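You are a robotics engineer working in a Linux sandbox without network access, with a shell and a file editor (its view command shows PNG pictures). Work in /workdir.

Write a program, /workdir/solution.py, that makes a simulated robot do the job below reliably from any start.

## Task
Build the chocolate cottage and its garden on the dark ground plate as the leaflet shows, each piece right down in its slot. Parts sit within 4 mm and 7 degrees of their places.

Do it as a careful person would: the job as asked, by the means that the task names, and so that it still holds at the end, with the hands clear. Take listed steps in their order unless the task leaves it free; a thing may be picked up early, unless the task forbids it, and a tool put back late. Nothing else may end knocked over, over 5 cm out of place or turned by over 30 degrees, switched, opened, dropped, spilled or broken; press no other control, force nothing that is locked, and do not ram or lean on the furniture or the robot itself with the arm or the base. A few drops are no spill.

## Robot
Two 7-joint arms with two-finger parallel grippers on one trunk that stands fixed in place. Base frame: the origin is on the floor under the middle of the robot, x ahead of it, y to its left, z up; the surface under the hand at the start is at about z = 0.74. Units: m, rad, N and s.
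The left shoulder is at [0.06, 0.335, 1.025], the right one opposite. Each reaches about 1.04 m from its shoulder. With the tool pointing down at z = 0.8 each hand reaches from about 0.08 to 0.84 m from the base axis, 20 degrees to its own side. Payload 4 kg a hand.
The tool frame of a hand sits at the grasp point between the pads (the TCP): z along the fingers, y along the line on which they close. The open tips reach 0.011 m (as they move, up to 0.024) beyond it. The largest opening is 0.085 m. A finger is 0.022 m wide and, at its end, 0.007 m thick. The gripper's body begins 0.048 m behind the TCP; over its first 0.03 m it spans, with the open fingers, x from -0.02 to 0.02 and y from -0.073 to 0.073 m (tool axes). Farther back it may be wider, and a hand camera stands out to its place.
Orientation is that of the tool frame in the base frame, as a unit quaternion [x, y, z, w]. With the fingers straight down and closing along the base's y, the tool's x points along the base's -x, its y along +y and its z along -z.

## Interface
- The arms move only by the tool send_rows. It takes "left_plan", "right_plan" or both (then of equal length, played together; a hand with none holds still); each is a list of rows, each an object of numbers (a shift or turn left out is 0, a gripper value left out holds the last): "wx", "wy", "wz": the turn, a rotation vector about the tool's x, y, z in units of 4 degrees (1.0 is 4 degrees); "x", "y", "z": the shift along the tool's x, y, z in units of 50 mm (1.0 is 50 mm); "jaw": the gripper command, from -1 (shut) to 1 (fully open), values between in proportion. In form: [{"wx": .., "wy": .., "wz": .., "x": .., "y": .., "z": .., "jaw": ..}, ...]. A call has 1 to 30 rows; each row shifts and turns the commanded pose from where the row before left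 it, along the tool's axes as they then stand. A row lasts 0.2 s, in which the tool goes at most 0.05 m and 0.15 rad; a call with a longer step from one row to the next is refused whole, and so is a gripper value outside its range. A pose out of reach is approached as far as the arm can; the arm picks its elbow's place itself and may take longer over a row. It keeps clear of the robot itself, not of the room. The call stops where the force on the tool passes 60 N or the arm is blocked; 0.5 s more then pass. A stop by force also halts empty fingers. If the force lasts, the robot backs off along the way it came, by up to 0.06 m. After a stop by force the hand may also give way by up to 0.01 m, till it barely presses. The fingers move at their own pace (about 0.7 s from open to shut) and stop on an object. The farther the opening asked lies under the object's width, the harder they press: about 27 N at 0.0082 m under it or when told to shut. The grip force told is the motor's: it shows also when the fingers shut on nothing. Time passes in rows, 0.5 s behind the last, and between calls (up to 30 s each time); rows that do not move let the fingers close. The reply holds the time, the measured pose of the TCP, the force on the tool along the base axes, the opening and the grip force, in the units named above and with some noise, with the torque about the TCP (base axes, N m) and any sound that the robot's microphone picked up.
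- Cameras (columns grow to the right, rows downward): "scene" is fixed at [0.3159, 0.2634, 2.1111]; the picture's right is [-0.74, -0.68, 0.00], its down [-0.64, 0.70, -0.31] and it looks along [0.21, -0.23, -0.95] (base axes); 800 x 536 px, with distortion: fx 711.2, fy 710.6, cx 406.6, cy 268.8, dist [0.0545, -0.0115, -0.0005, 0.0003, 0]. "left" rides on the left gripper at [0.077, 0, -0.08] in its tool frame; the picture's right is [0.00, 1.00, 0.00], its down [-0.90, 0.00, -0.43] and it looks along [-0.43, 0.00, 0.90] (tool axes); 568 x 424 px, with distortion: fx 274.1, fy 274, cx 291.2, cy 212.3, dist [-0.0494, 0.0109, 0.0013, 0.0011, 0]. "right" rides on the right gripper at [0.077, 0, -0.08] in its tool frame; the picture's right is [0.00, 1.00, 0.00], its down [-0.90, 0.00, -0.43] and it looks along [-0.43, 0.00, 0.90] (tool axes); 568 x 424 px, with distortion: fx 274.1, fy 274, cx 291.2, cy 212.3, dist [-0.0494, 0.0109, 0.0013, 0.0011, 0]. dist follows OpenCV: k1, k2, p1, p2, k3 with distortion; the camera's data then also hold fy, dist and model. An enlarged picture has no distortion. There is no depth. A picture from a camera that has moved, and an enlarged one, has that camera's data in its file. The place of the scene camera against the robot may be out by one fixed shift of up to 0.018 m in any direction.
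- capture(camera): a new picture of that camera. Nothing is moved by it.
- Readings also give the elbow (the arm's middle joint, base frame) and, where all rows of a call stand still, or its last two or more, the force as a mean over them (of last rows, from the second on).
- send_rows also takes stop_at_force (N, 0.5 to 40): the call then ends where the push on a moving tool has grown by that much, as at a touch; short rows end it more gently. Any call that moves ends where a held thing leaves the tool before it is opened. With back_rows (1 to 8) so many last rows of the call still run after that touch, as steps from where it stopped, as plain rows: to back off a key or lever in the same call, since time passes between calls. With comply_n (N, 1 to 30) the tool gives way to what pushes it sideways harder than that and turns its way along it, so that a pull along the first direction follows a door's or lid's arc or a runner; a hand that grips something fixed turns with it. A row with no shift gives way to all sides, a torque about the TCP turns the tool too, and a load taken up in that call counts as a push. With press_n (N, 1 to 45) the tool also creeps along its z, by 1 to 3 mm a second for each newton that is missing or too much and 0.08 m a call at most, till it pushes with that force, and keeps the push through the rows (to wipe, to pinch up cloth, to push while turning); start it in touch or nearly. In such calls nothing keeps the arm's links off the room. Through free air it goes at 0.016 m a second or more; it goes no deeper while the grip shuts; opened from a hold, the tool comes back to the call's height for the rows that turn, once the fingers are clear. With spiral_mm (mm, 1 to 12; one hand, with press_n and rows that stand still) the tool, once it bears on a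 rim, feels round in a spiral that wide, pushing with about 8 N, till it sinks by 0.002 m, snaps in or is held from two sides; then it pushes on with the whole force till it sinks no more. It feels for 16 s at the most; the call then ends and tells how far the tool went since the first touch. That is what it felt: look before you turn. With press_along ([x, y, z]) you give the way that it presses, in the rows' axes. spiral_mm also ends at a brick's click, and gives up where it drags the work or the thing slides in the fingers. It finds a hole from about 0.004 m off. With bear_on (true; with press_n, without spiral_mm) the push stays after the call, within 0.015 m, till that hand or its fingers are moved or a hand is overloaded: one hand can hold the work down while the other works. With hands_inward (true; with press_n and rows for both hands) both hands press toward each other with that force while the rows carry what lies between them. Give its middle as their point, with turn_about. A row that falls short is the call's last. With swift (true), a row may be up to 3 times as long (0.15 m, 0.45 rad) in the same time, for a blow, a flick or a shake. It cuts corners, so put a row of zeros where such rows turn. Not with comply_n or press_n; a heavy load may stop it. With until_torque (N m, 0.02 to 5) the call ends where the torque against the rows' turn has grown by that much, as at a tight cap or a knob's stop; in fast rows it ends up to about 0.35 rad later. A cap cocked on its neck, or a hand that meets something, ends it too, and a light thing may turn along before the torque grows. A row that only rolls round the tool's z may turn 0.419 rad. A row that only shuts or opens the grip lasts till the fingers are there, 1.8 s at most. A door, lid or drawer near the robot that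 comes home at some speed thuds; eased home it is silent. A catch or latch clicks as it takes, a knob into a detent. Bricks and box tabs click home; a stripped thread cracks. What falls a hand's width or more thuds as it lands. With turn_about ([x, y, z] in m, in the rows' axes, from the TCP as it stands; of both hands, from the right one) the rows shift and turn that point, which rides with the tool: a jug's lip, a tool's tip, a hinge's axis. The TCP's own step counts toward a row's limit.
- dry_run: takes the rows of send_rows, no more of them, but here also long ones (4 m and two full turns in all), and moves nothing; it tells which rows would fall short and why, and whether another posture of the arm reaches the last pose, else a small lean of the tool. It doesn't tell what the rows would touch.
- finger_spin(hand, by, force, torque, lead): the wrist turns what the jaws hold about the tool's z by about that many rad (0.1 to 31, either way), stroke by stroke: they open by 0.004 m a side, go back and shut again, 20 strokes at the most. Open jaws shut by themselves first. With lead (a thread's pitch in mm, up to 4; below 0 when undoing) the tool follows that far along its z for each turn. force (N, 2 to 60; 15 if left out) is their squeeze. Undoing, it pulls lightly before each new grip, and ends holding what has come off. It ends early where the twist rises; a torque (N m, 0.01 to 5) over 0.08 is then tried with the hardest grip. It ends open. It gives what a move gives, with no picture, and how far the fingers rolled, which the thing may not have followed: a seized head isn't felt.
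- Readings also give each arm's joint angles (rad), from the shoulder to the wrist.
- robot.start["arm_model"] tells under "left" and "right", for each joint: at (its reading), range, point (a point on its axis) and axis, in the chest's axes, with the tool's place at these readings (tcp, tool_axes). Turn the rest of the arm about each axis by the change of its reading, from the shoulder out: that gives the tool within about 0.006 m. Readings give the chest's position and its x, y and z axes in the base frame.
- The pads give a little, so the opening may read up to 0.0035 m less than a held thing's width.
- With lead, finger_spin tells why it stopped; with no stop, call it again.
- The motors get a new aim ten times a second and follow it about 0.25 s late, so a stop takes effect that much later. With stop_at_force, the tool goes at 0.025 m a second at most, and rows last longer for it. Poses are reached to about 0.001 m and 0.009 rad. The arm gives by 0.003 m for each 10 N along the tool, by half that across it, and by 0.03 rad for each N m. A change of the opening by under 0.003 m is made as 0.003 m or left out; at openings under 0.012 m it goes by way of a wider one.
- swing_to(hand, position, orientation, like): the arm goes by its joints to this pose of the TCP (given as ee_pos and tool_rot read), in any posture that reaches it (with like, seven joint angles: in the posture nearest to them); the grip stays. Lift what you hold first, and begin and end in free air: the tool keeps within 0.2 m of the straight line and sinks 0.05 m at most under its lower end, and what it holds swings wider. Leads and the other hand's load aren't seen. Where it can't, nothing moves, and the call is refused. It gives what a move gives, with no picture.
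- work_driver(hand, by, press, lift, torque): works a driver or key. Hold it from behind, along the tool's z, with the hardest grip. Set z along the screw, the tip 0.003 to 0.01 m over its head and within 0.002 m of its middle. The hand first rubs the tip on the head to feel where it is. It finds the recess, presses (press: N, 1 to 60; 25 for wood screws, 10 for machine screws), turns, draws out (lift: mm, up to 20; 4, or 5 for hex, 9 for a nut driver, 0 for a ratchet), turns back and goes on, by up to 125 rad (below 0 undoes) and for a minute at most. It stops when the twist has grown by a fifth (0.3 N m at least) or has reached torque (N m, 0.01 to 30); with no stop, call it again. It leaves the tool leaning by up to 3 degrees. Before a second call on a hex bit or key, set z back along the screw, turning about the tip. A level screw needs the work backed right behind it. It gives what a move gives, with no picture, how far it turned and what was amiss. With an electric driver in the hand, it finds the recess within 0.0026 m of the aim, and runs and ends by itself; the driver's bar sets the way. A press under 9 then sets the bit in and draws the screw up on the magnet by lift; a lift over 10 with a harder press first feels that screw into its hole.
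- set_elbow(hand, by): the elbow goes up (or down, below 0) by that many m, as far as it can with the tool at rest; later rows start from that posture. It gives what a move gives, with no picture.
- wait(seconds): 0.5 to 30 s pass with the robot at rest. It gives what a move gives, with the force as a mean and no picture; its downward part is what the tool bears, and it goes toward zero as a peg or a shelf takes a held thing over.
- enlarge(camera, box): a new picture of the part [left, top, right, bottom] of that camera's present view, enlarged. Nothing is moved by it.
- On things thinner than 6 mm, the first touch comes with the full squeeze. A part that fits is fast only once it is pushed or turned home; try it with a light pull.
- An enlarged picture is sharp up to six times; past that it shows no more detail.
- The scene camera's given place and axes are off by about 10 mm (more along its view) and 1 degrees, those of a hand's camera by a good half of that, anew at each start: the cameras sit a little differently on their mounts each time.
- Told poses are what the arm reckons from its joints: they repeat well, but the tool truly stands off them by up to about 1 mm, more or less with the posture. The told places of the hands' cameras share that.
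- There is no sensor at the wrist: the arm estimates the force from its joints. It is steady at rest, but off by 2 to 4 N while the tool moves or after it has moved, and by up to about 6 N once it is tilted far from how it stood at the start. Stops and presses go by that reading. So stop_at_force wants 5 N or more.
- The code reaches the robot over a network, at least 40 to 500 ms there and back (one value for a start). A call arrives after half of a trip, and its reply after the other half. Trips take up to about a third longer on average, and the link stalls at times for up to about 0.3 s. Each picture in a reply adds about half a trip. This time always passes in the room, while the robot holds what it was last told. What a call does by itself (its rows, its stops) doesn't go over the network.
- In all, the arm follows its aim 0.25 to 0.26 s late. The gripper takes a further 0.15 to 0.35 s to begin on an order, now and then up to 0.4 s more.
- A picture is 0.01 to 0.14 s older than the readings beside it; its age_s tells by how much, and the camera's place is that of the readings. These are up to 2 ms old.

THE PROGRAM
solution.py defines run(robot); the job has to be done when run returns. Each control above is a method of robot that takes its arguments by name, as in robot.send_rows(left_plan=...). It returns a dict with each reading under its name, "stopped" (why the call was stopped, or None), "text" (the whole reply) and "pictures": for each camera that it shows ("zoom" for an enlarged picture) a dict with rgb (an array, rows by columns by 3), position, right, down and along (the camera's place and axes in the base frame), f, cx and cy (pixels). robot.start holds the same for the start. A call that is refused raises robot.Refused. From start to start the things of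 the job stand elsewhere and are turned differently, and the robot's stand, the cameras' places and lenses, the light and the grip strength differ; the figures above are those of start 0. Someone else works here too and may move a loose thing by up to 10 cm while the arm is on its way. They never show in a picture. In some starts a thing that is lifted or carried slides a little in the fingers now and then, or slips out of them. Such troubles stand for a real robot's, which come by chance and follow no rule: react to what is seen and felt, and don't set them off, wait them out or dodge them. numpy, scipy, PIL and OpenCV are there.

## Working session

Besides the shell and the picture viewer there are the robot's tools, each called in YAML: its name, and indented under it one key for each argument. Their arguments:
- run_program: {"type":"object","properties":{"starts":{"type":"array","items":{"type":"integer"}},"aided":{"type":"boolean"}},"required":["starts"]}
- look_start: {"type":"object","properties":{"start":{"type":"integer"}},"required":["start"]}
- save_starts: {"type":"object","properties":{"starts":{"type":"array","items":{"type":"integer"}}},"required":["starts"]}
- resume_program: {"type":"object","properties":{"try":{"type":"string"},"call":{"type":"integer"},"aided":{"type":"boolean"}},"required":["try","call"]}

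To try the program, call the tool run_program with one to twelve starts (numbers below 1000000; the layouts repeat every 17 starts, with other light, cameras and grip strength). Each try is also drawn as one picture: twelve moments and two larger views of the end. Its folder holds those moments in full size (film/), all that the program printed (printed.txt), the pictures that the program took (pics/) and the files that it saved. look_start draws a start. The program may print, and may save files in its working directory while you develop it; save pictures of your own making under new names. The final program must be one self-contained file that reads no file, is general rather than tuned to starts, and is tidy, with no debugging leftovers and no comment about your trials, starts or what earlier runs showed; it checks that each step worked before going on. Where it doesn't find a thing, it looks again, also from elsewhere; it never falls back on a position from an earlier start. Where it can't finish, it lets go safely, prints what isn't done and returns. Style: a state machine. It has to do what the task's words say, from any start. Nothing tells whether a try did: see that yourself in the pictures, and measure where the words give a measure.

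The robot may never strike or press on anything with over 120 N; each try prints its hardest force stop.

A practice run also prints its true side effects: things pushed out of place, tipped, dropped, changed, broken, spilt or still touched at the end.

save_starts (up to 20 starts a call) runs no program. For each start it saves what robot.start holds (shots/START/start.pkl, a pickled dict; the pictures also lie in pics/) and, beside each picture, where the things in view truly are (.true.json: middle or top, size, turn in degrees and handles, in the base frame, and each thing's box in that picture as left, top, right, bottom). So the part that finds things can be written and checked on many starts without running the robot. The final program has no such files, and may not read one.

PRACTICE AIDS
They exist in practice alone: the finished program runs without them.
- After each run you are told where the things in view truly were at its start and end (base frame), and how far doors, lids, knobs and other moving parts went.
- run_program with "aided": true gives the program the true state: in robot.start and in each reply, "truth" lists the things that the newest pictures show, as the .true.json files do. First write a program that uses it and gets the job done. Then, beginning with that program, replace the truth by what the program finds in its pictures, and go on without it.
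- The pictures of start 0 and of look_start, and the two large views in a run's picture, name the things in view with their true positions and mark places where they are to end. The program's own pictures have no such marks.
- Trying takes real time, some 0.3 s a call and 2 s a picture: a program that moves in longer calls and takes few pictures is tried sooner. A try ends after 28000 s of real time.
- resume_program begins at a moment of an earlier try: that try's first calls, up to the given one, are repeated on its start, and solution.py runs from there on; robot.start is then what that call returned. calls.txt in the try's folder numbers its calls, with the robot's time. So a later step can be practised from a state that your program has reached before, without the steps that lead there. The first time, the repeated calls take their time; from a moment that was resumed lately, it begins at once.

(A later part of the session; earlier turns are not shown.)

run_program:
  starts: [57,58,59,60,61,62,63,64]

```text
start 57: the program ran to its end; ended at 3153 s after 1503 calls; force stops 0; side effects: none; picture: runs/029_start57/film.png
truly, at the start (base frame, m): chocolate ground plate middle [0.682, -0.074, 0.748], turned -94.0 degrees; chocolate gable middle [0.711, 0.324, 0.792], turned -89.0 degrees; chocolate gable middle [0.661, 0.323, 0.792], turned -89.0 degrees; chocolate side wall middle [0.611, 0.322, 0.775], turned -89.0 degrees; chocolate side wall middle [0.561, 0.321, 0.775], turned -89.0 degrees; pink chocolate door middle [0.563, 0.202, 0.77], turned -89.0 degrees; chocolate chimney middle [0.698, 0.204, 0.799], turned -89.0 degrees; toadstool stalk middle [0.628, 0.203, 0.76], turned -89.0 degrees; lower tree half middle [0.643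, -0.312, 0.787], turned -73.0 degrees; upper tree half middle [0.669, -0.398, 0.794], turned -73.0 degrees; chocolate fence middle [0.595, -0.326, 0.762], turned -73.0 degrees; chocolate fence middle [0.621, -0.412, 0.762], turned -73.0 degrees; chocolate fence middle [0.547, -0.34, 0.762], turned -73.0 degrees; chocolate roof middle [0.782, -0.262, 0.749], turned -91.0 degrees; chocolate roof middle [0.853, -0.375, 0.749], turned -95.0 degrees; wafer roll middle [0.85, -0.478, 0.745], turned -101.0 degrees
truly, at the end (base frame, m): chocolate ground plate middle [0.682, -0.074, 0.748], turned -94.0 degrees; chocolate gable middle [0.658, -0.077, 0.796], turned -94.0 degrees; chocolate gable middle [0.75, -0.083, 0.796], turned -94.0 degrees; chocolate side wall middle [0.706, -0.046, 0.779], turned -5.0 degrees; chocolate side wall middle [0.701, -0.114, 0.779], turned -4.0 degrees; pink chocolate door middle [0.647, -0.076, 0.774], turned -94.0 degrees; chocolate chimney middle [0.717, -0.153, 0.803], turned -94.0 degrees; toadstool stalk middle [0.648, -0.166, 0.764], turned -108.0 degrees; lower tree half middle [0.713, 0.01, 0.791], turned 86.0 degrees; upper tree half middle [0.713, 0.011, 0.798], turned -4.0 degrees; chocolate fence middle [0.615, 0.022, 0.766], turned 86.0 degrees; chocolate fence middle [0.605, -0.118, 0.766], turned 86.0 degrees; chocolate fence middle [0.612, -0.028, 0.766], turned -94.0 degrees; chocolate roof middle [0.702, -0.103, 0.824], turned -94.0 degrees; chocolate roof middle [0.706, -0.057, 0.824], turned 86.0 degrees; wafer roll middle [0.704, -0.08, 0.85], turned -94.0 degrees
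The back gable is in its place.
The front gable is in its place.
Setback in INSERT: the right wall does not go in
Setback in INSERT: the right wall does not go in
The right wall is in its place.
Setback in INSERT: the left wall does not go in
Setback in INSERT: the left wall does not go in
The left wall is in its place.
The chimney is in its place.
Setback in CARRY: the door slipped out of the left hand
The door is in its place.
The right roof is in its place.
The left roof is in its place.
The chimney top is in its place.
The wafer roll is in its place.
The toadstool stalk is in its place.
The lower tree half is in its place.
The toadstool hat is in its place.
The upper tree half is in its place.
Setback in ALIGN: the fence slipped out of the right hand
The middle fence is in its place.
The left fence is in its place.
The right fence is in its place.
The cottage and its garden are built.
END t 3152.6 calls 1503 pics 623 cpu 507

start 58: the program ran to its end; ended at 1663 s after 854 calls; force stops 0; side effects: none; picture: runs/029_start58/film.png
truly, at the start (base frame, m): chocolate ground plate middle [0.674, -0.057, 0.748], turned -90.0 degrees; chocolate gable middle [0.694, 0.29, 0.792], turned -89.0 degrees; chocolate gable middle [0.644, 0.289, 0.792], turned -89.0 degrees; chocolate side wall middle [0.594, 0.289, 0.775], turned -89.0 degrees; chocolate side wall middle [0.544, 0.288, 0.775], turned -89.0 degrees; pink chocolate door middle [0.546, 0.168, 0.77], turned -89.0 degrees; chocolate chimney middle [0.681, 0.17, 0.799], turned -89.0 degrees; toadstool stalk middle [0.611, 0.169, 0.76], turned -89.0 degrees; lower tree half middle [0.668, -0.336, 0.787], turned -99.0 degrees; upper tree half middle [0.654, -0.425, 0.794], turned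 -99.0 degrees; chocolate fence middle [0.619, -0.328, 0.762], turned -99.0 degrees; chocolate fence middle [0.605, -0.417, 0.762], turned -99.0 degrees; chocolate fence middle [0.569, -0.321, 0.762], turned -99.0 degrees; chocolate roof middle [0.786, -0.275, 0.749], turned -77.0 degrees; chocolate roof middle [0.807, -0.376, 0.749], turned -103.0 degrees; wafer roll middle [0.822, -0.474, 0.745], turned -115.0 degrees
truly, at the end (base frame, m): chocolate ground plate middle [0.674, -0.057, 0.748], turned -90.0 degrees; chocolate gable middle [0.65, -0.062, 0.796], turned -90.0 degrees; chocolate gable middle [0.742, -0.062, 0.796], turned -90.0 degrees; chocolate side wall middle [0.696, -0.096, 0.779], turned 0.0 degrees; pink chocolate door middle [0.64, -0.062, 0.774], turned -90.0 degrees; chocolate chimney middle [0.714, -0.134, 0.803], turned -90.0 degrees; toadstool stalk middle [0.646, -0.151, 0.764], turned -105.0 degrees; lower tree half middle [0.699, 0.029, 0.791], turned -90.0 degrees; upper tree half middle [0.7, 0.029, 0.798], turned 180.0 degrees; chocolate fence middle [0.601, -0.107, 0.766], turned -90.0 degrees; chocolate fence middle [0.601, 0.033, 0.766], turned -90.0 degrees; chocolate fence middle [0.601, -0.017, 0.766], turned -90.0 degrees; chocolate roof middle [0.696, -0.085, 0.824], turned -90.0 degrees; chocolate roof middle [0.696, -0.04, 0.824], turned 90.0 degrees; wafer roll middle [0.696, -0.062, 0.85], turned -90.0 degrees; chimney top middle [0.714, -0.134, 0.858], turned -101.0 degrees
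The back gable is in its place.
The front gable is in its place.
The right wall is in its place.
The left wall is in its place.
The chimney is in its place.
The door is in its place.
The right roof is in its place.
The left roof is in its place.
Setback in PICK: the chimney top is no longer where it was
Setback in PICK: the left arm was stopped: stopped in row 8 (left hand): the force on the tool changed by as much as was asked; the commanded pose now lies on the row's line, as far along as the tool got
The chimney top is in its place.
The wafer roll is in its place.
The toadstool stalk is in its place.
The lower tree half is in its place.
The toadstool hat is in its place.
The upper tree half is in its place.
The middle fence is in its place.
The left fence is in its place.
The right fence is in its place.
The cottage and its garden are built.
END t 1662.8 calls 854 pics 268 cpu 275

start 59: the program ran to its end; ended at 1617 s after 796 calls; force stops 0; side effects: none; picture: runs/029_start59/film.png
truly, at the start (base frame, m): chocolate ground plate middle [0.685, -0.059, 0.748], turned -81.0 degrees; chocolate gable middle [0.723, 0.297, 0.792], turned -89.0 degrees; chocolate gable middle [0.673, 0.296, 0.792], turned -89.0 degrees; chocolate side wall middle [0.623, 0.295, 0.775], turned -89.0 degrees; chocolate side wall middle [0.573, 0.295, 0.775], turned -89.0 degrees; pink chocolate door middle [0.575, 0.175, 0.77], turned -89.0 degrees; chocolate chimney middle [0.71, 0.177, 0.799], turned -89.0 degrees; toadstool stalk middle [0.64, 0.176, 0.76], turned -89.0 degrees; lower tree half middle [0.648, -0.298, 0.787], turned -88.0 degrees; upper tree half middle [0.652, -0.388, 0.794], turned -88.0 degrees; chocolate fence middle [0.598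, -0.3, 0.762], turned -88.0 degrees; chocolate fence middle [0.602, -0.39, 0.762], turned -88.0 degrees; chocolate fence middle [0.548, -0.302, 0.762], turned -88.0 degrees; chocolate roof middle [0.757, -0.288, 0.749], turned -83.0 degrees; chocolate roof middle [0.774, -0.384, 0.749], turned -75.0 degrees; wafer roll middle [0.67, -0.489, 0.745], turned -117.0 degrees
truly, at the end (base frame, m): chocolate ground plate middle [0.685, -0.059, 0.748], turned -81.0 degrees; chocolate gable middle [0.662, -0.068, 0.796], turned -81.0 degrees; chocolate gable middle [0.753, -0.053, 0.796], turned -81.0 degrees; chocolate side wall middle [0.703, -0.027, 0.779], turned 9.0 degrees; chocolate side wall middle [0.713, -0.094, 0.779], turned 9.0 degrees; pink chocolate door middle [0.652, -0.069, 0.774], turned -81.0 degrees; chocolate chimney middle [0.736, -0.129, 0.803], turned -171.0 degrees; toadstool stalk middle [0.672, -0.156, 0.764], turned -96.0 degrees; lower tree half middle [0.697, 0.03, 0.791], turned -81.0 degrees; upper tree half middle [0.697, 0.03, 0.798], turned -171.0 degrees; chocolate fence middle [0.598, 0.019, 0.766], turned -82.0 degrees; chocolate fence middle [0.62, -0.119, 0.766], turned -81.0 degrees; chocolate fence middle [0.606, -0.03, 0.766], turned -81.0 degrees; chocolate roof middle [0.71, -0.083, 0.824], turned -81.0 degrees; chocolate roof middle [0.704, -0.038, 0.824], turned 99.0 degrees; wafer roll middle [0.709, -0.06, 0.85], turned -81.0 degrees
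The back gable is in its place.
The front gable is in its place.
The right wall is in its place.
The left wall is in its place.
The chimney is in its place.
The door is in its place.
The right roof is in its place.
The left roof is in its place.
The chimney top is in its place.
The wafer roll is in its place.
The toadstool stalk is in its place.
The lower tree half is in its place.
The toadstool hat is in its place.
The upper tree half is in its place.
The middle fence is in its place.
The left fence is in its place.
The right fence is in its place.
The cottage and its garden are built.
END t 1616.5 calls 796 pics 251 cpu 240

start 60: the program ran to its end; ended at 1781 s after 840 calls; force stops 0; side effects: ct tree0 broken; picture: runs/029_start60/film.png
truly, at the start (base frame, m): chocolate ground plate middle [0.697, -0.046, 0.748], turned -76.0 degrees; chocolate gable middle [0.735, 0.346, 0.792], turned -74.0 degrees; chocolate gable middle [0.687, 0.332, 0.792], turned -74.0 degrees; chocolate side wall middle [0.639, 0.319, 0.775], turned -74.0 degrees; chocolate side wall middle [0.59, 0.305, 0.775], turned -74.0 degrees; pink chocolate door middle [0.623, 0.19, 0.77], turned -74.0 degrees; chocolate chimney middle [0.753, 0.226, 0.799], turned -74.0 degrees; toadstool stalk middle [0.686, 0.207, 0.76], turned -74.0 degrees; lower tree half middle [0.657, -0.305, 0.787], turned -102.0 degrees; upper tree half middle [0.639, -0.393, 0.794], turned -102.0 degrees; chocolate fence middle [0.608, -0.294, 0.762], turned -102.0 degrees; chocolate fence middle [0.59, -0.382, 0.762], turned -102.0 degrees; chocolate fence middle [0.559, -0.284, 0.762], turned -102.0 degrees; chocolate roof middle [0.777, -0.266, 0.749], turned -89.0 degrees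; chocolate roof middle [0.852, -0.359, 0.749], turned -107.0 degrees; wafer roll middle [0.761, -0.462, 0.745], turned -111.0 degrees
truly, at the end (base frame, m): chocolate ground plate middle [0.697, -0.046, 0.748], turned -76.0 degrees; chocolate gable middle [0.675, -0.057, 0.796], turned -76.0 degrees; chocolate gable middle [0.765, -0.034, 0.796], turned -76.0 degrees; chocolate side wall middle [0.729, -0.079, 0.779], turned 14.0 degrees; pink chocolate door middle [0.665, -0.06, 0.774], turned -76.0 degrees; chocolate chimney middle [0.755, -0.111, 0.803], turned -75.0 degrees; toadstool stalk middle [0.693, -0.144, 0.764], turned -77.0 degrees; lower tree half middle [0.7, 0.043, 0.791], turned -76.0 degrees; upper tree half middle [0.701, 0.043, 0.798], turned -166.0 degrees; chocolate fence middle [0.638, -0.113, 0.766], turned -76.0 degrees; chocolate fence middle [0.604, 0.023, 0.766], turned -76.0 degrees; chocolate fence middle [0.616, -0.026, 0.766], turned -76.0 degrees; chocolate roof middle [0.725, -0.067, 0.824], turned -76.0 degrees; chocolate roof middle [0.714, -0.024, 0.824], turned 104.0 degrees; wafer roll middle [0.72, -0.046, 0.85], turned -76.0 degrees; chimney top middle [0.756, -0.111, 0.858], turned -67.0 degrees
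The back gable is in its place.
The front gable is in its place.
The right wall is in its place.
The left wall is in its place.
The chimney is in its place.
The door is in its place.
The right roof is in its place.
The left roof is in its place.
The chimney top is in its place.
The wafer roll is in its place.
The toadstool stalk is in its place.
The lower tree half is in its place.
The toadstool hat is in its place.
The upper tree half is in its place.
The middle fence is in its place.
The left fence is in its place.
The right fence is in its place.
The cottage and its garden are built.
END t 1780.8 calls 840 pics 259 cpu 251

start 61: the program ran to its end; ended at 1634 s after 859 calls; force stops 0; side effects: none; picture: runs/029_start61/film.png
truly, at the start (base frame, m): chocolate ground plate middle [0.669, -0.074, 0.748], turned -93.0 degrees; chocolate gable middle [0.71, 0.306, 0.792], turned -83.0 degrees; chocolate gable middle [0.661, 0.3, 0.792], turned -83.0 degrees; chocolate side wall middle [0.611, 0.294, 0.775], turned -83.0 degrees; chocolate side wall middle [0.561, 0.288, 0.775], turned -83.0 degrees; pink chocolate door middle [0.576, 0.169, 0.77], turned -83.0 degrees; chocolate chimney middle [0.71, 0.185, 0.799], turned -83.0 degrees; toadstool stalk middle [0.64, 0.177, 0.76], turned -83.0 degrees; lower tree half middle [0.668, -0.318, 0.787], turned -97.0 degrees; upper tree half middle [0.658, -0.407, 0.794], turned -97.0 degrees; chocolate fence middle [0.619, -0.312, 0.762], turned -97.0 degrees; chocolate fence middle [0.608, -0.401, 0.762], turned -97.0 degrees; chocolate fence middle [0.569, -0.306, 0.762], turned -97.0 degrees; chocolate roof middle [0.78, -0.282, 0.749], turned -83.0 degrees; chocolate roof middle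 [0.79, -0.372, 0.749], turned -84.0 degrees; wafer roll middle [0.897, -0.463, 0.745], turned -60.0 degrees
truly, at the end (base frame, m): chocolate ground plate middle [0.669, -0.074, 0.748], turned -93.0 degrees; chocolate gable middle [0.645, -0.078, 0.796], turned -93.0 degrees; chocolate gable middle [0.737, -0.083, 0.796], turned -93.0 degrees; chocolate side wall middle [0.693, -0.046, 0.779], turned -3.0 degrees; chocolate side wall middle [0.689, -0.114, 0.779], turned -3.0 degrees; pink chocolate door middle [0.634, -0.077, 0.774], turned -92.0 degrees; chocolate chimney middle [0.705, -0.153, 0.803], turned -94.0 degrees; toadstool stalk middle [0.636, -0.167, 0.764], turned -97.0 degrees; lower tree half middle [0.698, 0.011, 0.791], turned -92.0 degrees; upper tree half middle [0.699, 0.01, 0.798], turned 177.0 degrees; chocolate fence middle [0.593, -0.12, 0.766], turned -93.0 degrees; chocolate fence middle [0.6, 0.02, 0.766], turned -93.0 degrees; chocolate fence middle [0.597, -0.03, 0.766], turned -93.0 degrees; chocolate roof middle [0.689, -0.103, 0.824], turned -93.0 degrees; chocolate roof middle [0.692, -0.058, 0.824], turned 87.0 degrees; wafer roll middle [0.691, -0.08, 0.85], turned -93.0 degrees
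The back gable is in its place.
The front gable is in its place.
The right wall is in its place.
The left wall is in its place.
The chimney is in its place.
The door is in its place.
The right roof is in its place.
The left roof is in its place.
The chimney top is in its place.
The wafer roll is in its place.
The toadstool stalk is in its place.
The lower tree half is in its place.
The toadstool hat is in its place.
The upper tree half is in its place.
The middle fence is in its place.
The left fence is in its place.
Setback in ALIGN: the fence slipped out of the right hand
The right fence is in its place.
The cottage and its garden are built.
END t 1633.6 calls 859 pics 273 cpu 274

start 62: the program ran to its end; ended at 1622 s after 866 calls; force stops 0; side effects: none; picture: runs/029_start62/film.png
truly, at the start (base frame, m): chocolate ground plate middle [0.663, -0.052, 0.748], turned -101.0 degrees; chocolate gable middle [0.747, 0.33, 0.792], turned -86.0 degrees; chocolate gable middle [0.698, 0.327, 0.792], turned -86.0 degrees; chocolate side wall middle [0.648, 0.324, 0.775], turned -86.0 degrees; chocolate side wall middle [0.598, 0.32, 0.775], turned -86.0 degrees; pink chocolate door middle [0.606, 0.201, 0.77], turned -86.0 degrees; chocolate chimney middle [0.74, 0.209, 0.799], turned -86.0 degrees; toadstool stalk middle [0.671, 0.205, 0.76], turned -86.0 degrees; lower tree half middle [0.638, -0.295, 0.787], turned -89.0 degrees; upper tree half middle [0.64, -0.385, 0.794], turned -89.0 degrees; chocolate fence middle [0.588, -0.297, 0.762], turned -89.0 degrees; chocolate fence middle [0.59, -0.386, 0.762], turned -89.0 degrees; chocolate fence middle [0.538, -0.298, 0.762], turned -89.0 degrees; chocolate roof middle [0.801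, -0.275, 0.749], turned -68.0 degrees; chocolate roof middle [0.792, -0.393, 0.749], turned -95.0 degrees; wafer roll middle [0.739, -0.481, 0.745], turned -122.0 degrees
truly, at the end (base frame, m): chocolate ground plate middle [0.663, -0.053, 0.748], turned -101.0 degrees; chocolate gable middle [0.638, -0.053, 0.796], turned -101.0 degrees; chocolate gable middle [0.729, -0.07, 0.796], turned -101.0 degrees; chocolate side wall middle [0.69, -0.029, 0.779], turned -11.0 degrees; pink chocolate door middle [0.628, -0.051, 0.774], turned -101.0 degrees; chocolate chimney middle [0.688, -0.136, 0.803], turned -101.0 degrees; toadstool stalk middle [0.617, -0.14, 0.764], turned -101.0 degrees; lower tree half middle [0.704, 0.027, 0.791], turned -101.0 degrees; upper tree half middle [0.704, 0.027, 0.798], turned 168.0 degrees; chocolate fence middle [0.608, 0.05, 0.766], turned -101.0 degrees; chocolate fence middle [0.581, -0.087, 0.766], turned -101.0 degrees; chocolate fence middle [0.598, 0.001, 0.766], turned -101.0 degrees; chocolate roof middle [0.687, -0.039, 0.824], turned 79.0 degrees; chocolate roof middle [0.679, -0.084, 0.824], turned -101.0 degrees; wafer roll middle [0.683, -0.061, 0.85], turned -101.0 degrees; chimney top middle [0.687, -0.136, 0.858], turned -148.0 degrees
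The back gable is in its place.
The front gable is in its place.
The right wall is in its place.
The left wall is in its place.
The chimney is in its place.
The door is in its place.
The right roof is in its place.
The left roof is in its place.
The chimney top is in its place.
The wafer roll is in its place.
The toadstool stalk is in its place.
The lower tree half is in its place.
The toadstool hat is in its place.
The upper tree half is in its place.
The middle fence is in its place.
The left fence is in its place.
The right fence is in its place.
The cottage and its garden are built.
END t 1622.4 calls 866 pics 271 cpu 241

start 63: the program ran to its end; ended at 1590 s after 837 calls; force stops 0; side effects: none; picture: runs/029_start63/film.png
truly, at the start (base frame, m): chocolate ground plate middle [0.669, -0.032, 0.748], turned -95.0 degrees; chocolate gable middle [0.764, 0.335, 0.792], turned -96.0 degrees; chocolate gable middle [0.714, 0.34, 0.792], turned -96.0 degrees; chocolate side wall middle [0.665, 0.346, 0.775], turned -96.0 degrees; chocolate side wall middle [0.615, 0.352, 0.775], turned -96.0 degrees; pink chocolate door middle [0.601, 0.232, 0.77], turned -96.0 degrees; chocolate chimney middle [0.736, 0.217, 0.799], turned -96.0 degrees; toadstool stalk middle [0.666, 0.225, 0.76], turned -96.0 degrees; lower tree half middle [0.66, -0.302, 0.787], turned -83.0 degrees; upper tree half middle [0.671, -0.392, 0.794], turned -83.0 degrees; chocolate fence middle [0.61, -0.309, 0.762], turned -83.0 degrees; chocolate fence middle [0.621, -0.398, 0.762], turned -83.0 degrees; chocolate fence middle [0.561, -0.315, 0.762], turned -83.0 degrees; chocolate roof middle [0.821, -0.244, 0.749], turned -103.0 degrees; chocolate roof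 middle [0.79, -0.338, 0.749], turned -93.0 degrees; wafer roll middle [0.663, -0.498, 0.745], turned -83.0 degrees
truly, at the end (base frame, m): chocolate ground plate middle [0.669, -0.032, 0.748], turned -95.0 degrees; chocolate gable middle [0.645, -0.035, 0.796], turned -95.0 degrees; chocolate side wall middle [0.688, -0.073, 0.779], turned -5.0 degrees; pink chocolate door middle [0.634, -0.034, 0.774], turned -95.0 degrees; chocolate chimney middle [0.703, -0.112, 0.803], turned -95.0 degrees; toadstool stalk middle [0.633, -0.123, 0.764], turned -110.0 degrees; lower tree half middle [0.702, 0.052, 0.791], turned -95.0 degrees; upper tree half middle [0.702, 0.051, 0.798], turned -5.0 degrees; chocolate fence middle [0.604, 0.064, 0.766], turned -95.0 degrees; chocolate fence middle [0.592, -0.075, 0.766], turned 85.0 degrees; chocolate fence middle [0.599, 0.014, 0.766], turned -95.0 degrees; chocolate roof middle [0.692, -0.016, 0.824], turned 85.0 degrees; chocolate roof middle [0.689, -0.061, 0.824], turned -95.0 degrees; wafer roll middle [0.691, -0.039, 0.85], turned -95.0 degrees; chimney top middle [0.703, -0.112, 0.858], turned -131.0 degrees; toadstool hat middle [0.633, -0.123, 0.782], turned -34.0 degrees
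The back gable is in its place.
The front gable is in its place.
The right wall is in its place.
The left wall is in its place.
The chimney is in its place.
The door is in its place.
The right roof is in its place.
The left roof is in its place.
The chimney top is in its place.
The wafer roll is in its place.
The toadstool stalk is in its place.
The lower tree half is in its place.
The toadstool hat is in its place.
The upper tree half is in its place.
The middle fence is in its place.
The left fence is in its place.
The right fence is in its place.
The cottage and its garden are built.
END t 1590.1 calls 837 pics 267 cpu 257

start 64: the program ran to its end; ended at 2445 s after 1704 calls; force stops 0; side effects: ct fence1 is still touched; picture: runs/029_start64/film.png
truly, at the start (base frame, m): chocolate ground plate middle [0.699, -0.062, 0.748], turned -94.0 degrees; chocolate gable middle [0.755, 0.285, 0.792], turned -102.0 degrees; chocolate gable middle [0.706, 0.295, 0.792], turned -102.0 degrees; chocolate side wall middle [0.657, 0.305, 0.775], turned -102.0 degrees; chocolate side wall middle [0.608, 0.315, 0.775], turned -102.0 degrees; pink chocolate door middle [0.584, 0.198, 0.77], turned -102.0 degrees; chocolate chimney middle [0.716, 0.171, 0.799], turned -102.0 degrees; toadstool stalk middle [0.648, 0.185, 0.76], turned -102.0 degrees; lower tree half middle [0.664, -0.316, 0.787], turned -103.0 degrees; upper tree half middle [0.644, -0.404, 0.794], turned -103.0 degrees; chocolate fence middle [0.616, -0.305, 0.762], turned -103.0 degrees; chocolate fence middle [0.595, -0.393, 0.762], turned -103.0 degrees; chocolate fence middle [0.567, -0.294, 0.762], turned -103.0 degrees; chocolate roof middle [0.785, -0.256, 0.749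], turned -100.0 degrees; chocolate roof middle [0.861, -0.384, 0.749], turned -94.0 degrees; wafer roll middle [0.651, -0.502, 0.745], turned -81.0 degrees
truly, at the end (base frame, m): chocolate ground plate middle [0.7, -0.061, 0.748], turned -95.0 degrees; chocolate gable middle [0.675, -0.064, 0.796], turned -95.0 degrees; chocolate gable middle [0.767, -0.072, 0.796], turned -95.0 degrees; chocolate side wall middle [0.724, -0.034, 0.779], turned -5.0 degrees; chocolate side wall middle [0.718, -0.102, 0.779], turned -5.0 degrees; pink chocolate door middle [0.665, -0.063, 0.774], turned -95.0 degrees; chocolate chimney middle [0.733, -0.141, 0.803], turned 175.0 degrees; lower tree half middle [0.731, 0.022, 0.791], turned -95.0 degrees; upper tree half middle [0.731, 0.022, 0.798], turned 175.0 degrees; chocolate fence middle [0.616, -0.305, 0.762], turned -103.0 degrees; chocolate fence middle [0.633, 0.036, 0.888], turned -97.0 degrees; chocolate fence middle [0.629, -0.015, 0.766], turned -95.0 degrees; chocolate roof middle [0.718, -0.09, 0.824], turned -95.0 degrees; chocolate roof middle [0.722, -0.045, 0.824], turned 85.0 degrees; wafer roll middle [0.721, -0.068, 0.85], turned -95.0 degrees; chimney top middle [0.732, -0.142, 0.858], turned -76.0 degrees
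The back gable is in its place.
The front gable is in its place.
The right wall is in its place.
Setback in PICK: the side wall slipped out of the left hand
The left wall is in its place.
The chimney is in its place.
The door is in its place.
The right roof is in its place.
The left roof is in its place.
The chimney top is in its place.
The wafer roll is in its place.
The toadstool stalk is in its place.
The lower tree half is in its place.
The toadstool hat is in its place.
The upper tree half is in its place.
The middle fence is in its place.
Setback in INSERT: the left fence does not go in
Setback in INSERT: the left fence does not go in
Setback in INSERT: the left fence does not go in
Setback in INSERT: the left fence does not go in
Setback in INSERT: the left fence does not go in
Setback in INSERT: the left fence does not go in
Setback in INSERT: the left fence does not go in
Setback in INSERT: the left fence does not go in
Setback in INSERT: the left fence does not go in
Setback in INSERT: the left fence does not go in
END t 2445.1 calls 1704 pics 801 cpu 717
```

```bash
cd /workdir; python3 sm.py '029_start60' | cut -c1-330; python3 sm.py '029_start64' 0 175 | cut -c1-420
```

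```text
# 029_start60
 1SURVEY
2 back gable t104: 1.2 l w8 45 0 131 -> l w8 45 0 40  3.1 | 44/0.5 A 12/0.7 I -0/0.3 SEAT[-0.01 -0.01 -0.2 -0. -0.02 -0.03]
10 front gable t171: 0.8 l w8 30 0 131 -> l w8 30 0 116  0.7 | 115/1.4 A 12/0.7 I -0/0.2 SEAT[ 0.01 0.02 -0.2 0.06 -0.02 -0.12]
18 right wall t236: 2.4 l w8 30 0 83 -> l w8 30 0 116  7.4 | 122/3.4 A 67/0.8 67/0.5 I 62/0.6 A 62/0.8 62/0.5 I 55/0.2 A 55/0.6 I 12/1.1 A 12/1.0 12/0.7 I 0/0.8 SEAT[-0.15 -0.12 -0.15 -0.04 -0.01 -0.3 ]
32 left wall t345: 1.3 l w8 30 0 72 -> l w8 30 0 116  1.8 | 124/3.2 A 67/0.7 I 62/0.6 A 61/0.2 I 56/0.6 A 56/0.9 56/0.8 I 10/0.6 A I 0/0.6 SEAT[-0.02 0.1 -0.02 -0.01 0.01 -0.13]
46 chimney t438: 1.6 l w20 45 0 72 -> l w20 45 0 116  4.6 | 116/1.3 A 12/1.2 11/1.0 12/0.4 I 0/0.2 SEAT[ 0.34 0.1 -0.12 -0.1 -0.13 0.03]
54 door t524: 2.3 l w26 15 0 70 -> l w26 15 0 131  4.0 | 130/0.8 A 10/0.2 I -0/0.9 SEAT[-0.1 -0.17 -0.07 -0.05 -0.03 -0.37]
62 right roof t594: 1.5 r w57 15 0 111 -> r w57 42 35 72  1.9 | 85/0.4 A 17/0.5 I 1/1.1 SEAT[-0.4 -0.04 0.12 -0.01 -0.16 -0.1 ]
70 left roof t671: 6.6 r w57 30 0 70 -> r w57 30 0 70 RELAY [550. 120.] 10.0 | 73SET_DOWN*
74 left roof t738: 2.7 l w57 0 0 70 -> l w57 40 0 72  2.0 | 74/2.2 A 17/0.7 I 0/0.4 SEAT[ 0.18 0.19 0.1 -0.06 -0.16 -0.09]
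82 chimney top t811: 2.1 l w17 45 0 70 -> l w17 45 0 40  9.3 | 40/0.2 A 14/0.8 I 0/0.6 SEAT[-0.2 -0.03 0.23 -0.07 -0.03 0. ]
90 wafer roll t917: 3.1 r w11 15 0 70 -> r w11 15 0 40  4.4 | 43/3.0 A 12/0.4 I 4/1.0 SEAT[-0.03 -0.16 -0.13 -0. 0.09 0.01]
98 toadstool stalk t1000: 1.9 r w14 30 0 70 -> r w14 30 0 139  10.9 | 139/0.6 A 12/0.5 I 1/0.5 SEAT[ 0.11 -0.15 0.03 0.05 -0.01 0.02]
106 lower tree half t1092: 4.0 r w6 45 0 121 -> l w6 45 0 127 MEET [710. 113. 793.] 3.5 | 126/1.7 A 13/1.4 12/0.7 I -1/1.1 SEAT[-0.12 0.62 -0.2 -0.04 0.01 -0.45]
115 toadstool hat t1224: 4.8 l w36 45 0 70 -> l w36 45 35 114  5.2 | 112/3.5 A 11/3.8 10/0.4 I -1/0.4 SEAT[-0.44 0.1 -0.03 0.04 -0.02 0.03]
123 upper tree half t1356: 2.4 r w6 30 0 70 -> r w6 30 0 127  2.3 | 127/5.4 A 90/0.8 90/0.7 I 47/0.6 A I 12/1.7 A 11/0.3 I 0/1.1 SEAT[-0.03 -0.13 -0.14 -0.11 0.01 -0.33]
135 middle fence t1458: 1.2 r w46 0 0 70 -> r w46 0 0 121  5.1 | 120/1.8 A 12/0.7 I 0/0.6 SEAT[ 0.15 -0.01 0.15 -0.05 -0.04 0.03]
143 left fence t1524: 0.7 r w6 15 0 70 -> r w6 15 0 121  2.4 | 109/1.6 A 11/0.9 12/0.3 I 0/0.2 SEAT[ 0.09 0.14 0.29 -0.02 0.11 0.01]
151 right fence t1594: 0.7 r w6 15 0 70 -> r w6 15 0 131  6.5 | 130/0.6 A 12/1.5 11/0.4 I 0/0.3 SEAT[-0.08 0.11 0.23 -0.04 0.11 -0.04]
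159  t1663: 160INSPECT
# 029_start64
 1SURVEY
2 back gable t98: 3.9 r w8 60 0 131 -> r w8 60 0 40  14.6 | 30/3.7 A 11/0.7 I -1/0.2 SEAT[-0.03 -0.11 -0.36 0.03 -0. 0.05]
10 front gable t158: 2.2 l w76 30 35 131 -> l w76 30 35 116  1.7 | 115/0.7 A 10/0.5 I -1/0.3 SEAT[-0.1 0.03 -0.15 -0.03 -0.02 -0.01]
18 right wall t232: 1.6 l w8 30 0 83 -> l w8 30 0 116  4.8 | 109/10.2 A 65/0.9 67/0.2 I 62/0.7 A 62/0.6 I 55/0.6 A 56/0.9 55/0.2 I 12/0.4 A I 0/0.7 SEAT[-0.09 0.09 -0.14 0.02 -0.04 -0.14]
32 left wall t312: 1.3 l w8 30 0 72 -> l w8 30 0 116  3.7 |* !!34 SETBACK the side wall slipped out of the left hand 35RECOVER
36 left wall t339: 37SURVEY
38 left wall t406: 39INSPECT
40 left wall t472: 7.7 l w63 0 0 123 -> r w8 15 0 116 MEET [657. 106. 828.] 23.4 | 122/4.5 A 67/0.6 I 62/0.5 A 62/0.9 61/0.4 I 55/0.5 A 55/0.7 I* 9/1.2 A 11/0.6 I -0/0.4 SEAT[ 0.04 -0.21 -0.05 0.07 -0.06 -0.05]
55 chimney t623: 1.6 r w20 45 0 72 -> r w20 45 0 116  3.8 | 116/0.7 A 12/1.1 12/0.4 I 1/0.3 SEAT[-0.19 0.1 0.15 -0. 0.04 0.07]
63 door t690: 1.9 l w26 15 0 70 -> l w26 15 0 131  4.0 | 130/0.5 A 12/0.2 I -1/0.5 SEAT[-0.14 -0.04 -0. -0.02 -0.04 -0.01]
71 right roof t752: 1.6 r w57 15 0 70 -> r w57 42 35 72  2.9 | 86/1.6 A 17/0.5 I 0/1.5 SEAT[-0.13 -0.74 0.21 -0.1 -0.2 0.13]
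79 left roof t811: 9.2 r w57 45 0 70 -> l w57 42 0 72 MEET [665.  75. 831.] 3.2 | 107/1.5 A 16/0.5 I 2/0.4 SEAT[-0.02 0.16 0.21 0.1 -0.17 0.22]
88 chimney top t924: 2.2 l w17 45 0 70 -> l w17 45 0 40  11.2 | 40/0.5 A 14/0.4 I -1/0.4 SEAT[-0.01 0.06 0.21 -0.01 -0.09 -0.02]
96 wafer roll t1014: 3.1 r w11 15 0 125 -> r w11 15 0 40  3.9 | 45/1.4 A 12/1.1 I 4/0.9 SEAT[-0.03 -0.23 -0.02 -0.02 -0.1 0. ]
104 toadstool stalk t1082: 1.9 r w14 30 0 70 -> r w14 30 0 139  12.5 | 139/1.9 A 12/0.8 12/0.5 I 1/0.6 SEAT[ 0.05 0.19 0.03 -0.05 -0.02 -0.01]
112 lower tree half t1156: 1.4 r w6 45 0 121 -> r w6 45 0 128  1.6 | 127/1.5 A 11/0.6 I -1/0.6 SEAT[-0.19 -0.29 -0.12 0.04 -0.08 0.23]
120 toadstool hat t1225: 4.5 l w36 45 0 70 -> l w36 45 35 114  8.1 | 114/1.6 A 11/0.4 I -0/0.8 SEAT[ 0.04 0.39 0.02 0.02 -0.01 0.02]
128 upper tree half t1307: 2.6 r w6 30 0 70 -> r w6 30 0 128  2.0 | 126/0.4 A 90/0.4 I 46/1.1 A 48/0.3 I 12/0.9 A 12/0.9 11/0.9 12/0.6 I -0/0.3 SEAT[ 0.04 -0.07 -0.18 -0. 0.03 0.06]
140 middle fence t1397: 1.3 r w46 0 0 70 -> r w46 0 0 121  3.6 | 120/1.5 A 11/1.0 12/0.5 I -1/0.7 SEAT[-0.1 -0.06 -0.02 0.06 0. 0.09]
148 left fence t1448: 0.7 r w6 15 0 70 -> r w6 15 0 121  2.0 | 121/3.0 A 11/0.7 I* 9/0.7 A 11/0.7 I* 9/0.7 A 11/0.9 12/0.6 I* 9/0.6 A 11/0.8 12/0.3 I* 8/1.1 A 11/1.2 11/0.7 I* 9/0.6 A 11/0.8 12/0.5 I* 8/0.3 A 11/1.5 11/0.2 I* 8/0.4 A 11/1.5 12/0.5 I* 8/0.8 A 11/1.6 11/0.5 I* 9/0.7 A 12/0.6 I* 9/0.7 A 11/0.5 I* 8/0.6 !!173 SETBACK the left fence does not go in 174RECOVER
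175 left fence t1590: 0.6 r - -> r w6 14 0 121  0.6 |
```

```bash
cd /workdir; python3 sm.py '029_start57' 0 200 | cut -c1-600
```

```text
# 029_start57
 1SURVEY
2 back gable t114: 3.9 l w8 45 0 131 -> r w8 45 0 40 MEET [665.   9. 815.] 22.9 | 59/1.7 A 12/1.1 11/1.0 12/0.4 I -1/0.4 SEAT[ 0.05 0. -0.29 -0.03 -0.02 -0.04]
11 front gable t251: 1.4 l w8 30 0 131 -> l w8 30 0 116  1.0 | 112/1.2 A 11/0.4 I -0/0.5 SEAT[ 0.05 0.05 -0.28 -0.02 -0. -0.05]
19 right wall t328: 1.5 l w8 30 0 83 -> l w8 30 0 116  4.8 | 125/3.6 A 67/0.6 I 62/1.6 A 61/0.7 I 56/0.8 A 55/1.1 56/0.3 I 11/0.5 A I* 10/0.3 A 11/0.1 I* 8/1.0 A 11/1.1 12/0.7 I* 9/0.5 A 11/1.2 12/0.5 I* 8/1.1 A 11/1.3 12/0.3 I* 9/0.5 A 11/0.5 I* 8/0.5 A 11/0.7 I* 8/1.3 A 11/0.8 11/0.9 12/0.3 I* 8/0.3 A 11/0.3 I* 9/0.3 A 11/0.9 11/0.9 12/0.5 I* 9/0.7 A 11/0.7 I* 9/0.4 !!50 SETBACK the right wall does not go in 51RECOVER
52 right wall t546: 1.2 l - -> l w8 32 0 116  0.7 | 122/2.1 A 68/0.9 67/0.9 I 62/0.9 A 61/1.0 61/1.0 62/1.0 I 56/0.8 A 55/0.6 I 12/1.3 A 12/0.9 11/0.6 I* 8/0.8 A 11/0.5 I* 8/0.6 A 12/0.7 I* 7/0.7 A 12/0.9 12/0.7 I* 8/0.7 A 11/1.0 11/1.0 11/0.3 I* 6/0.5 A 12/1.0 12/1.0 10/0.8 I* 9/0.9 A 11/0.7 I* 9/0.8 A 12/1.2 11/0.4 I* 8/0.7 A 12/1.1 11/0.3 I* 7/1.0 A 12/1.1 12/0.5 I* 9/0.3 A 11/0.7 I* 9/0.8 !!81 SETBACK the right wall does not go in 82RECOVER
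83 right wall t733: 1.3 l - -> l w8 30 0 116  0.7 | 122/3.0 A 66/0.9 67/0.5 I 61/0.6 A 61/0.8 61/0.9 62/0.6 I 56/0.3 A 55/0.9 56/0.7 I 11/0.9 A 11/0.9 11/0.5 I 0/1.6 SEAT[ 0.13 0.08 -0.12 -0.05 0.01 -0.17]
95 left wall t812: 1.2 l w8 30 0 72 -> l w8 30 0 116  3.3 | 116/3.1 A 67/0.9 66/0.5 I 62/0.7 A 61/0.4 I 55/0.8 A 55/0.9 56/0.4 I 11/4.0 A 12/0.9 11/0.4 I* 9/0.3 A 11/0.7 I* 9/0.5 A 11/0.3 I* 9/0.3 A 11/0.5 I* 9/0.7 A 11/0.6 I* 9/0.6 A 11/0.8 12/0.5 I* 9/0.3 A 11/0.8 12/0.7 I* 9/0.6 A 12/0.4 I* 9/0.5 A 12/0.5 I* 9/0.4 A 11/0.1 I* 6/0.9 A 12/1.1 12/0.9 I* 9/0.3 !!126 SETBACK the left wall does not go in 127RECOVER
128 left wall t1015: 1.2 l - -> l w8 32 0 116  0.7 | 116/3.2 A 67/0.7 I 62/0.3 A 61/0.8 61/0.6 I 56/0.4 A 55/0.4 I 12/1.0 A 12/0.3 I* 9/0.3 A 11/0.5 I* 10/0.4 A 11/0.5 I* 9/0.3 A 11/0.6 I* 10/0.4 A 11/0.6 I* 9/0.4 A 12/0.4 I* 8/0.8 A 11/0.8 11/0.7 I* 9/0.5 A 11/0.3 I* 9/0.3 A 11/0.6 I* 9/0.3 A 11/1.3 12/0.2 I* 6/0.8 A 13/1.0 12/0.3 I* 9/0.4 !!157 SETBACK the left wall does not go in 158RECOVER
159 left wall t1170: 1.6 l - -> l w8 33 0 116  0.7 | 116/2.5 A 68/0.4 I 62/0.5 A 61/0.2 I 56/0.5 A 55/1.4 55/0.5 I 11/0.8 A 11/0.2 I* 9/0.2 A 11/0.7 I* 9/0.5 A 11/0.7 I* 9/0.6 A 12/0.5 I* 9/0.2 A 11/0.7 I* 9/0.7 A 11/0.6 I* 9/0.4 A 11/0.6 I* 9/0.6 A 11/0.9 11/0.7 I* 9/0.7 A 12/0.8 11/0.8 I* 9/0.7 A 11/0.4 I 0/0.4 SEAT[ 0.05 0.01 -0.07 -0.03 0. -0.31]
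189 chimney t1311: 1.9 l w20 45 0 72 -> l w20 45 0 116  4.9 | 117/1.4 A 12/0.6 I 1/0.5 SEAT[ 0.08 0.04 0.12 -0.05 -0.2 0.26]
197 door t1389: 1.9 l w26 15 0 70 -> l w26 15 0 131  3.5 |* !!200 SETBACK the door slipped out of the left hand
```

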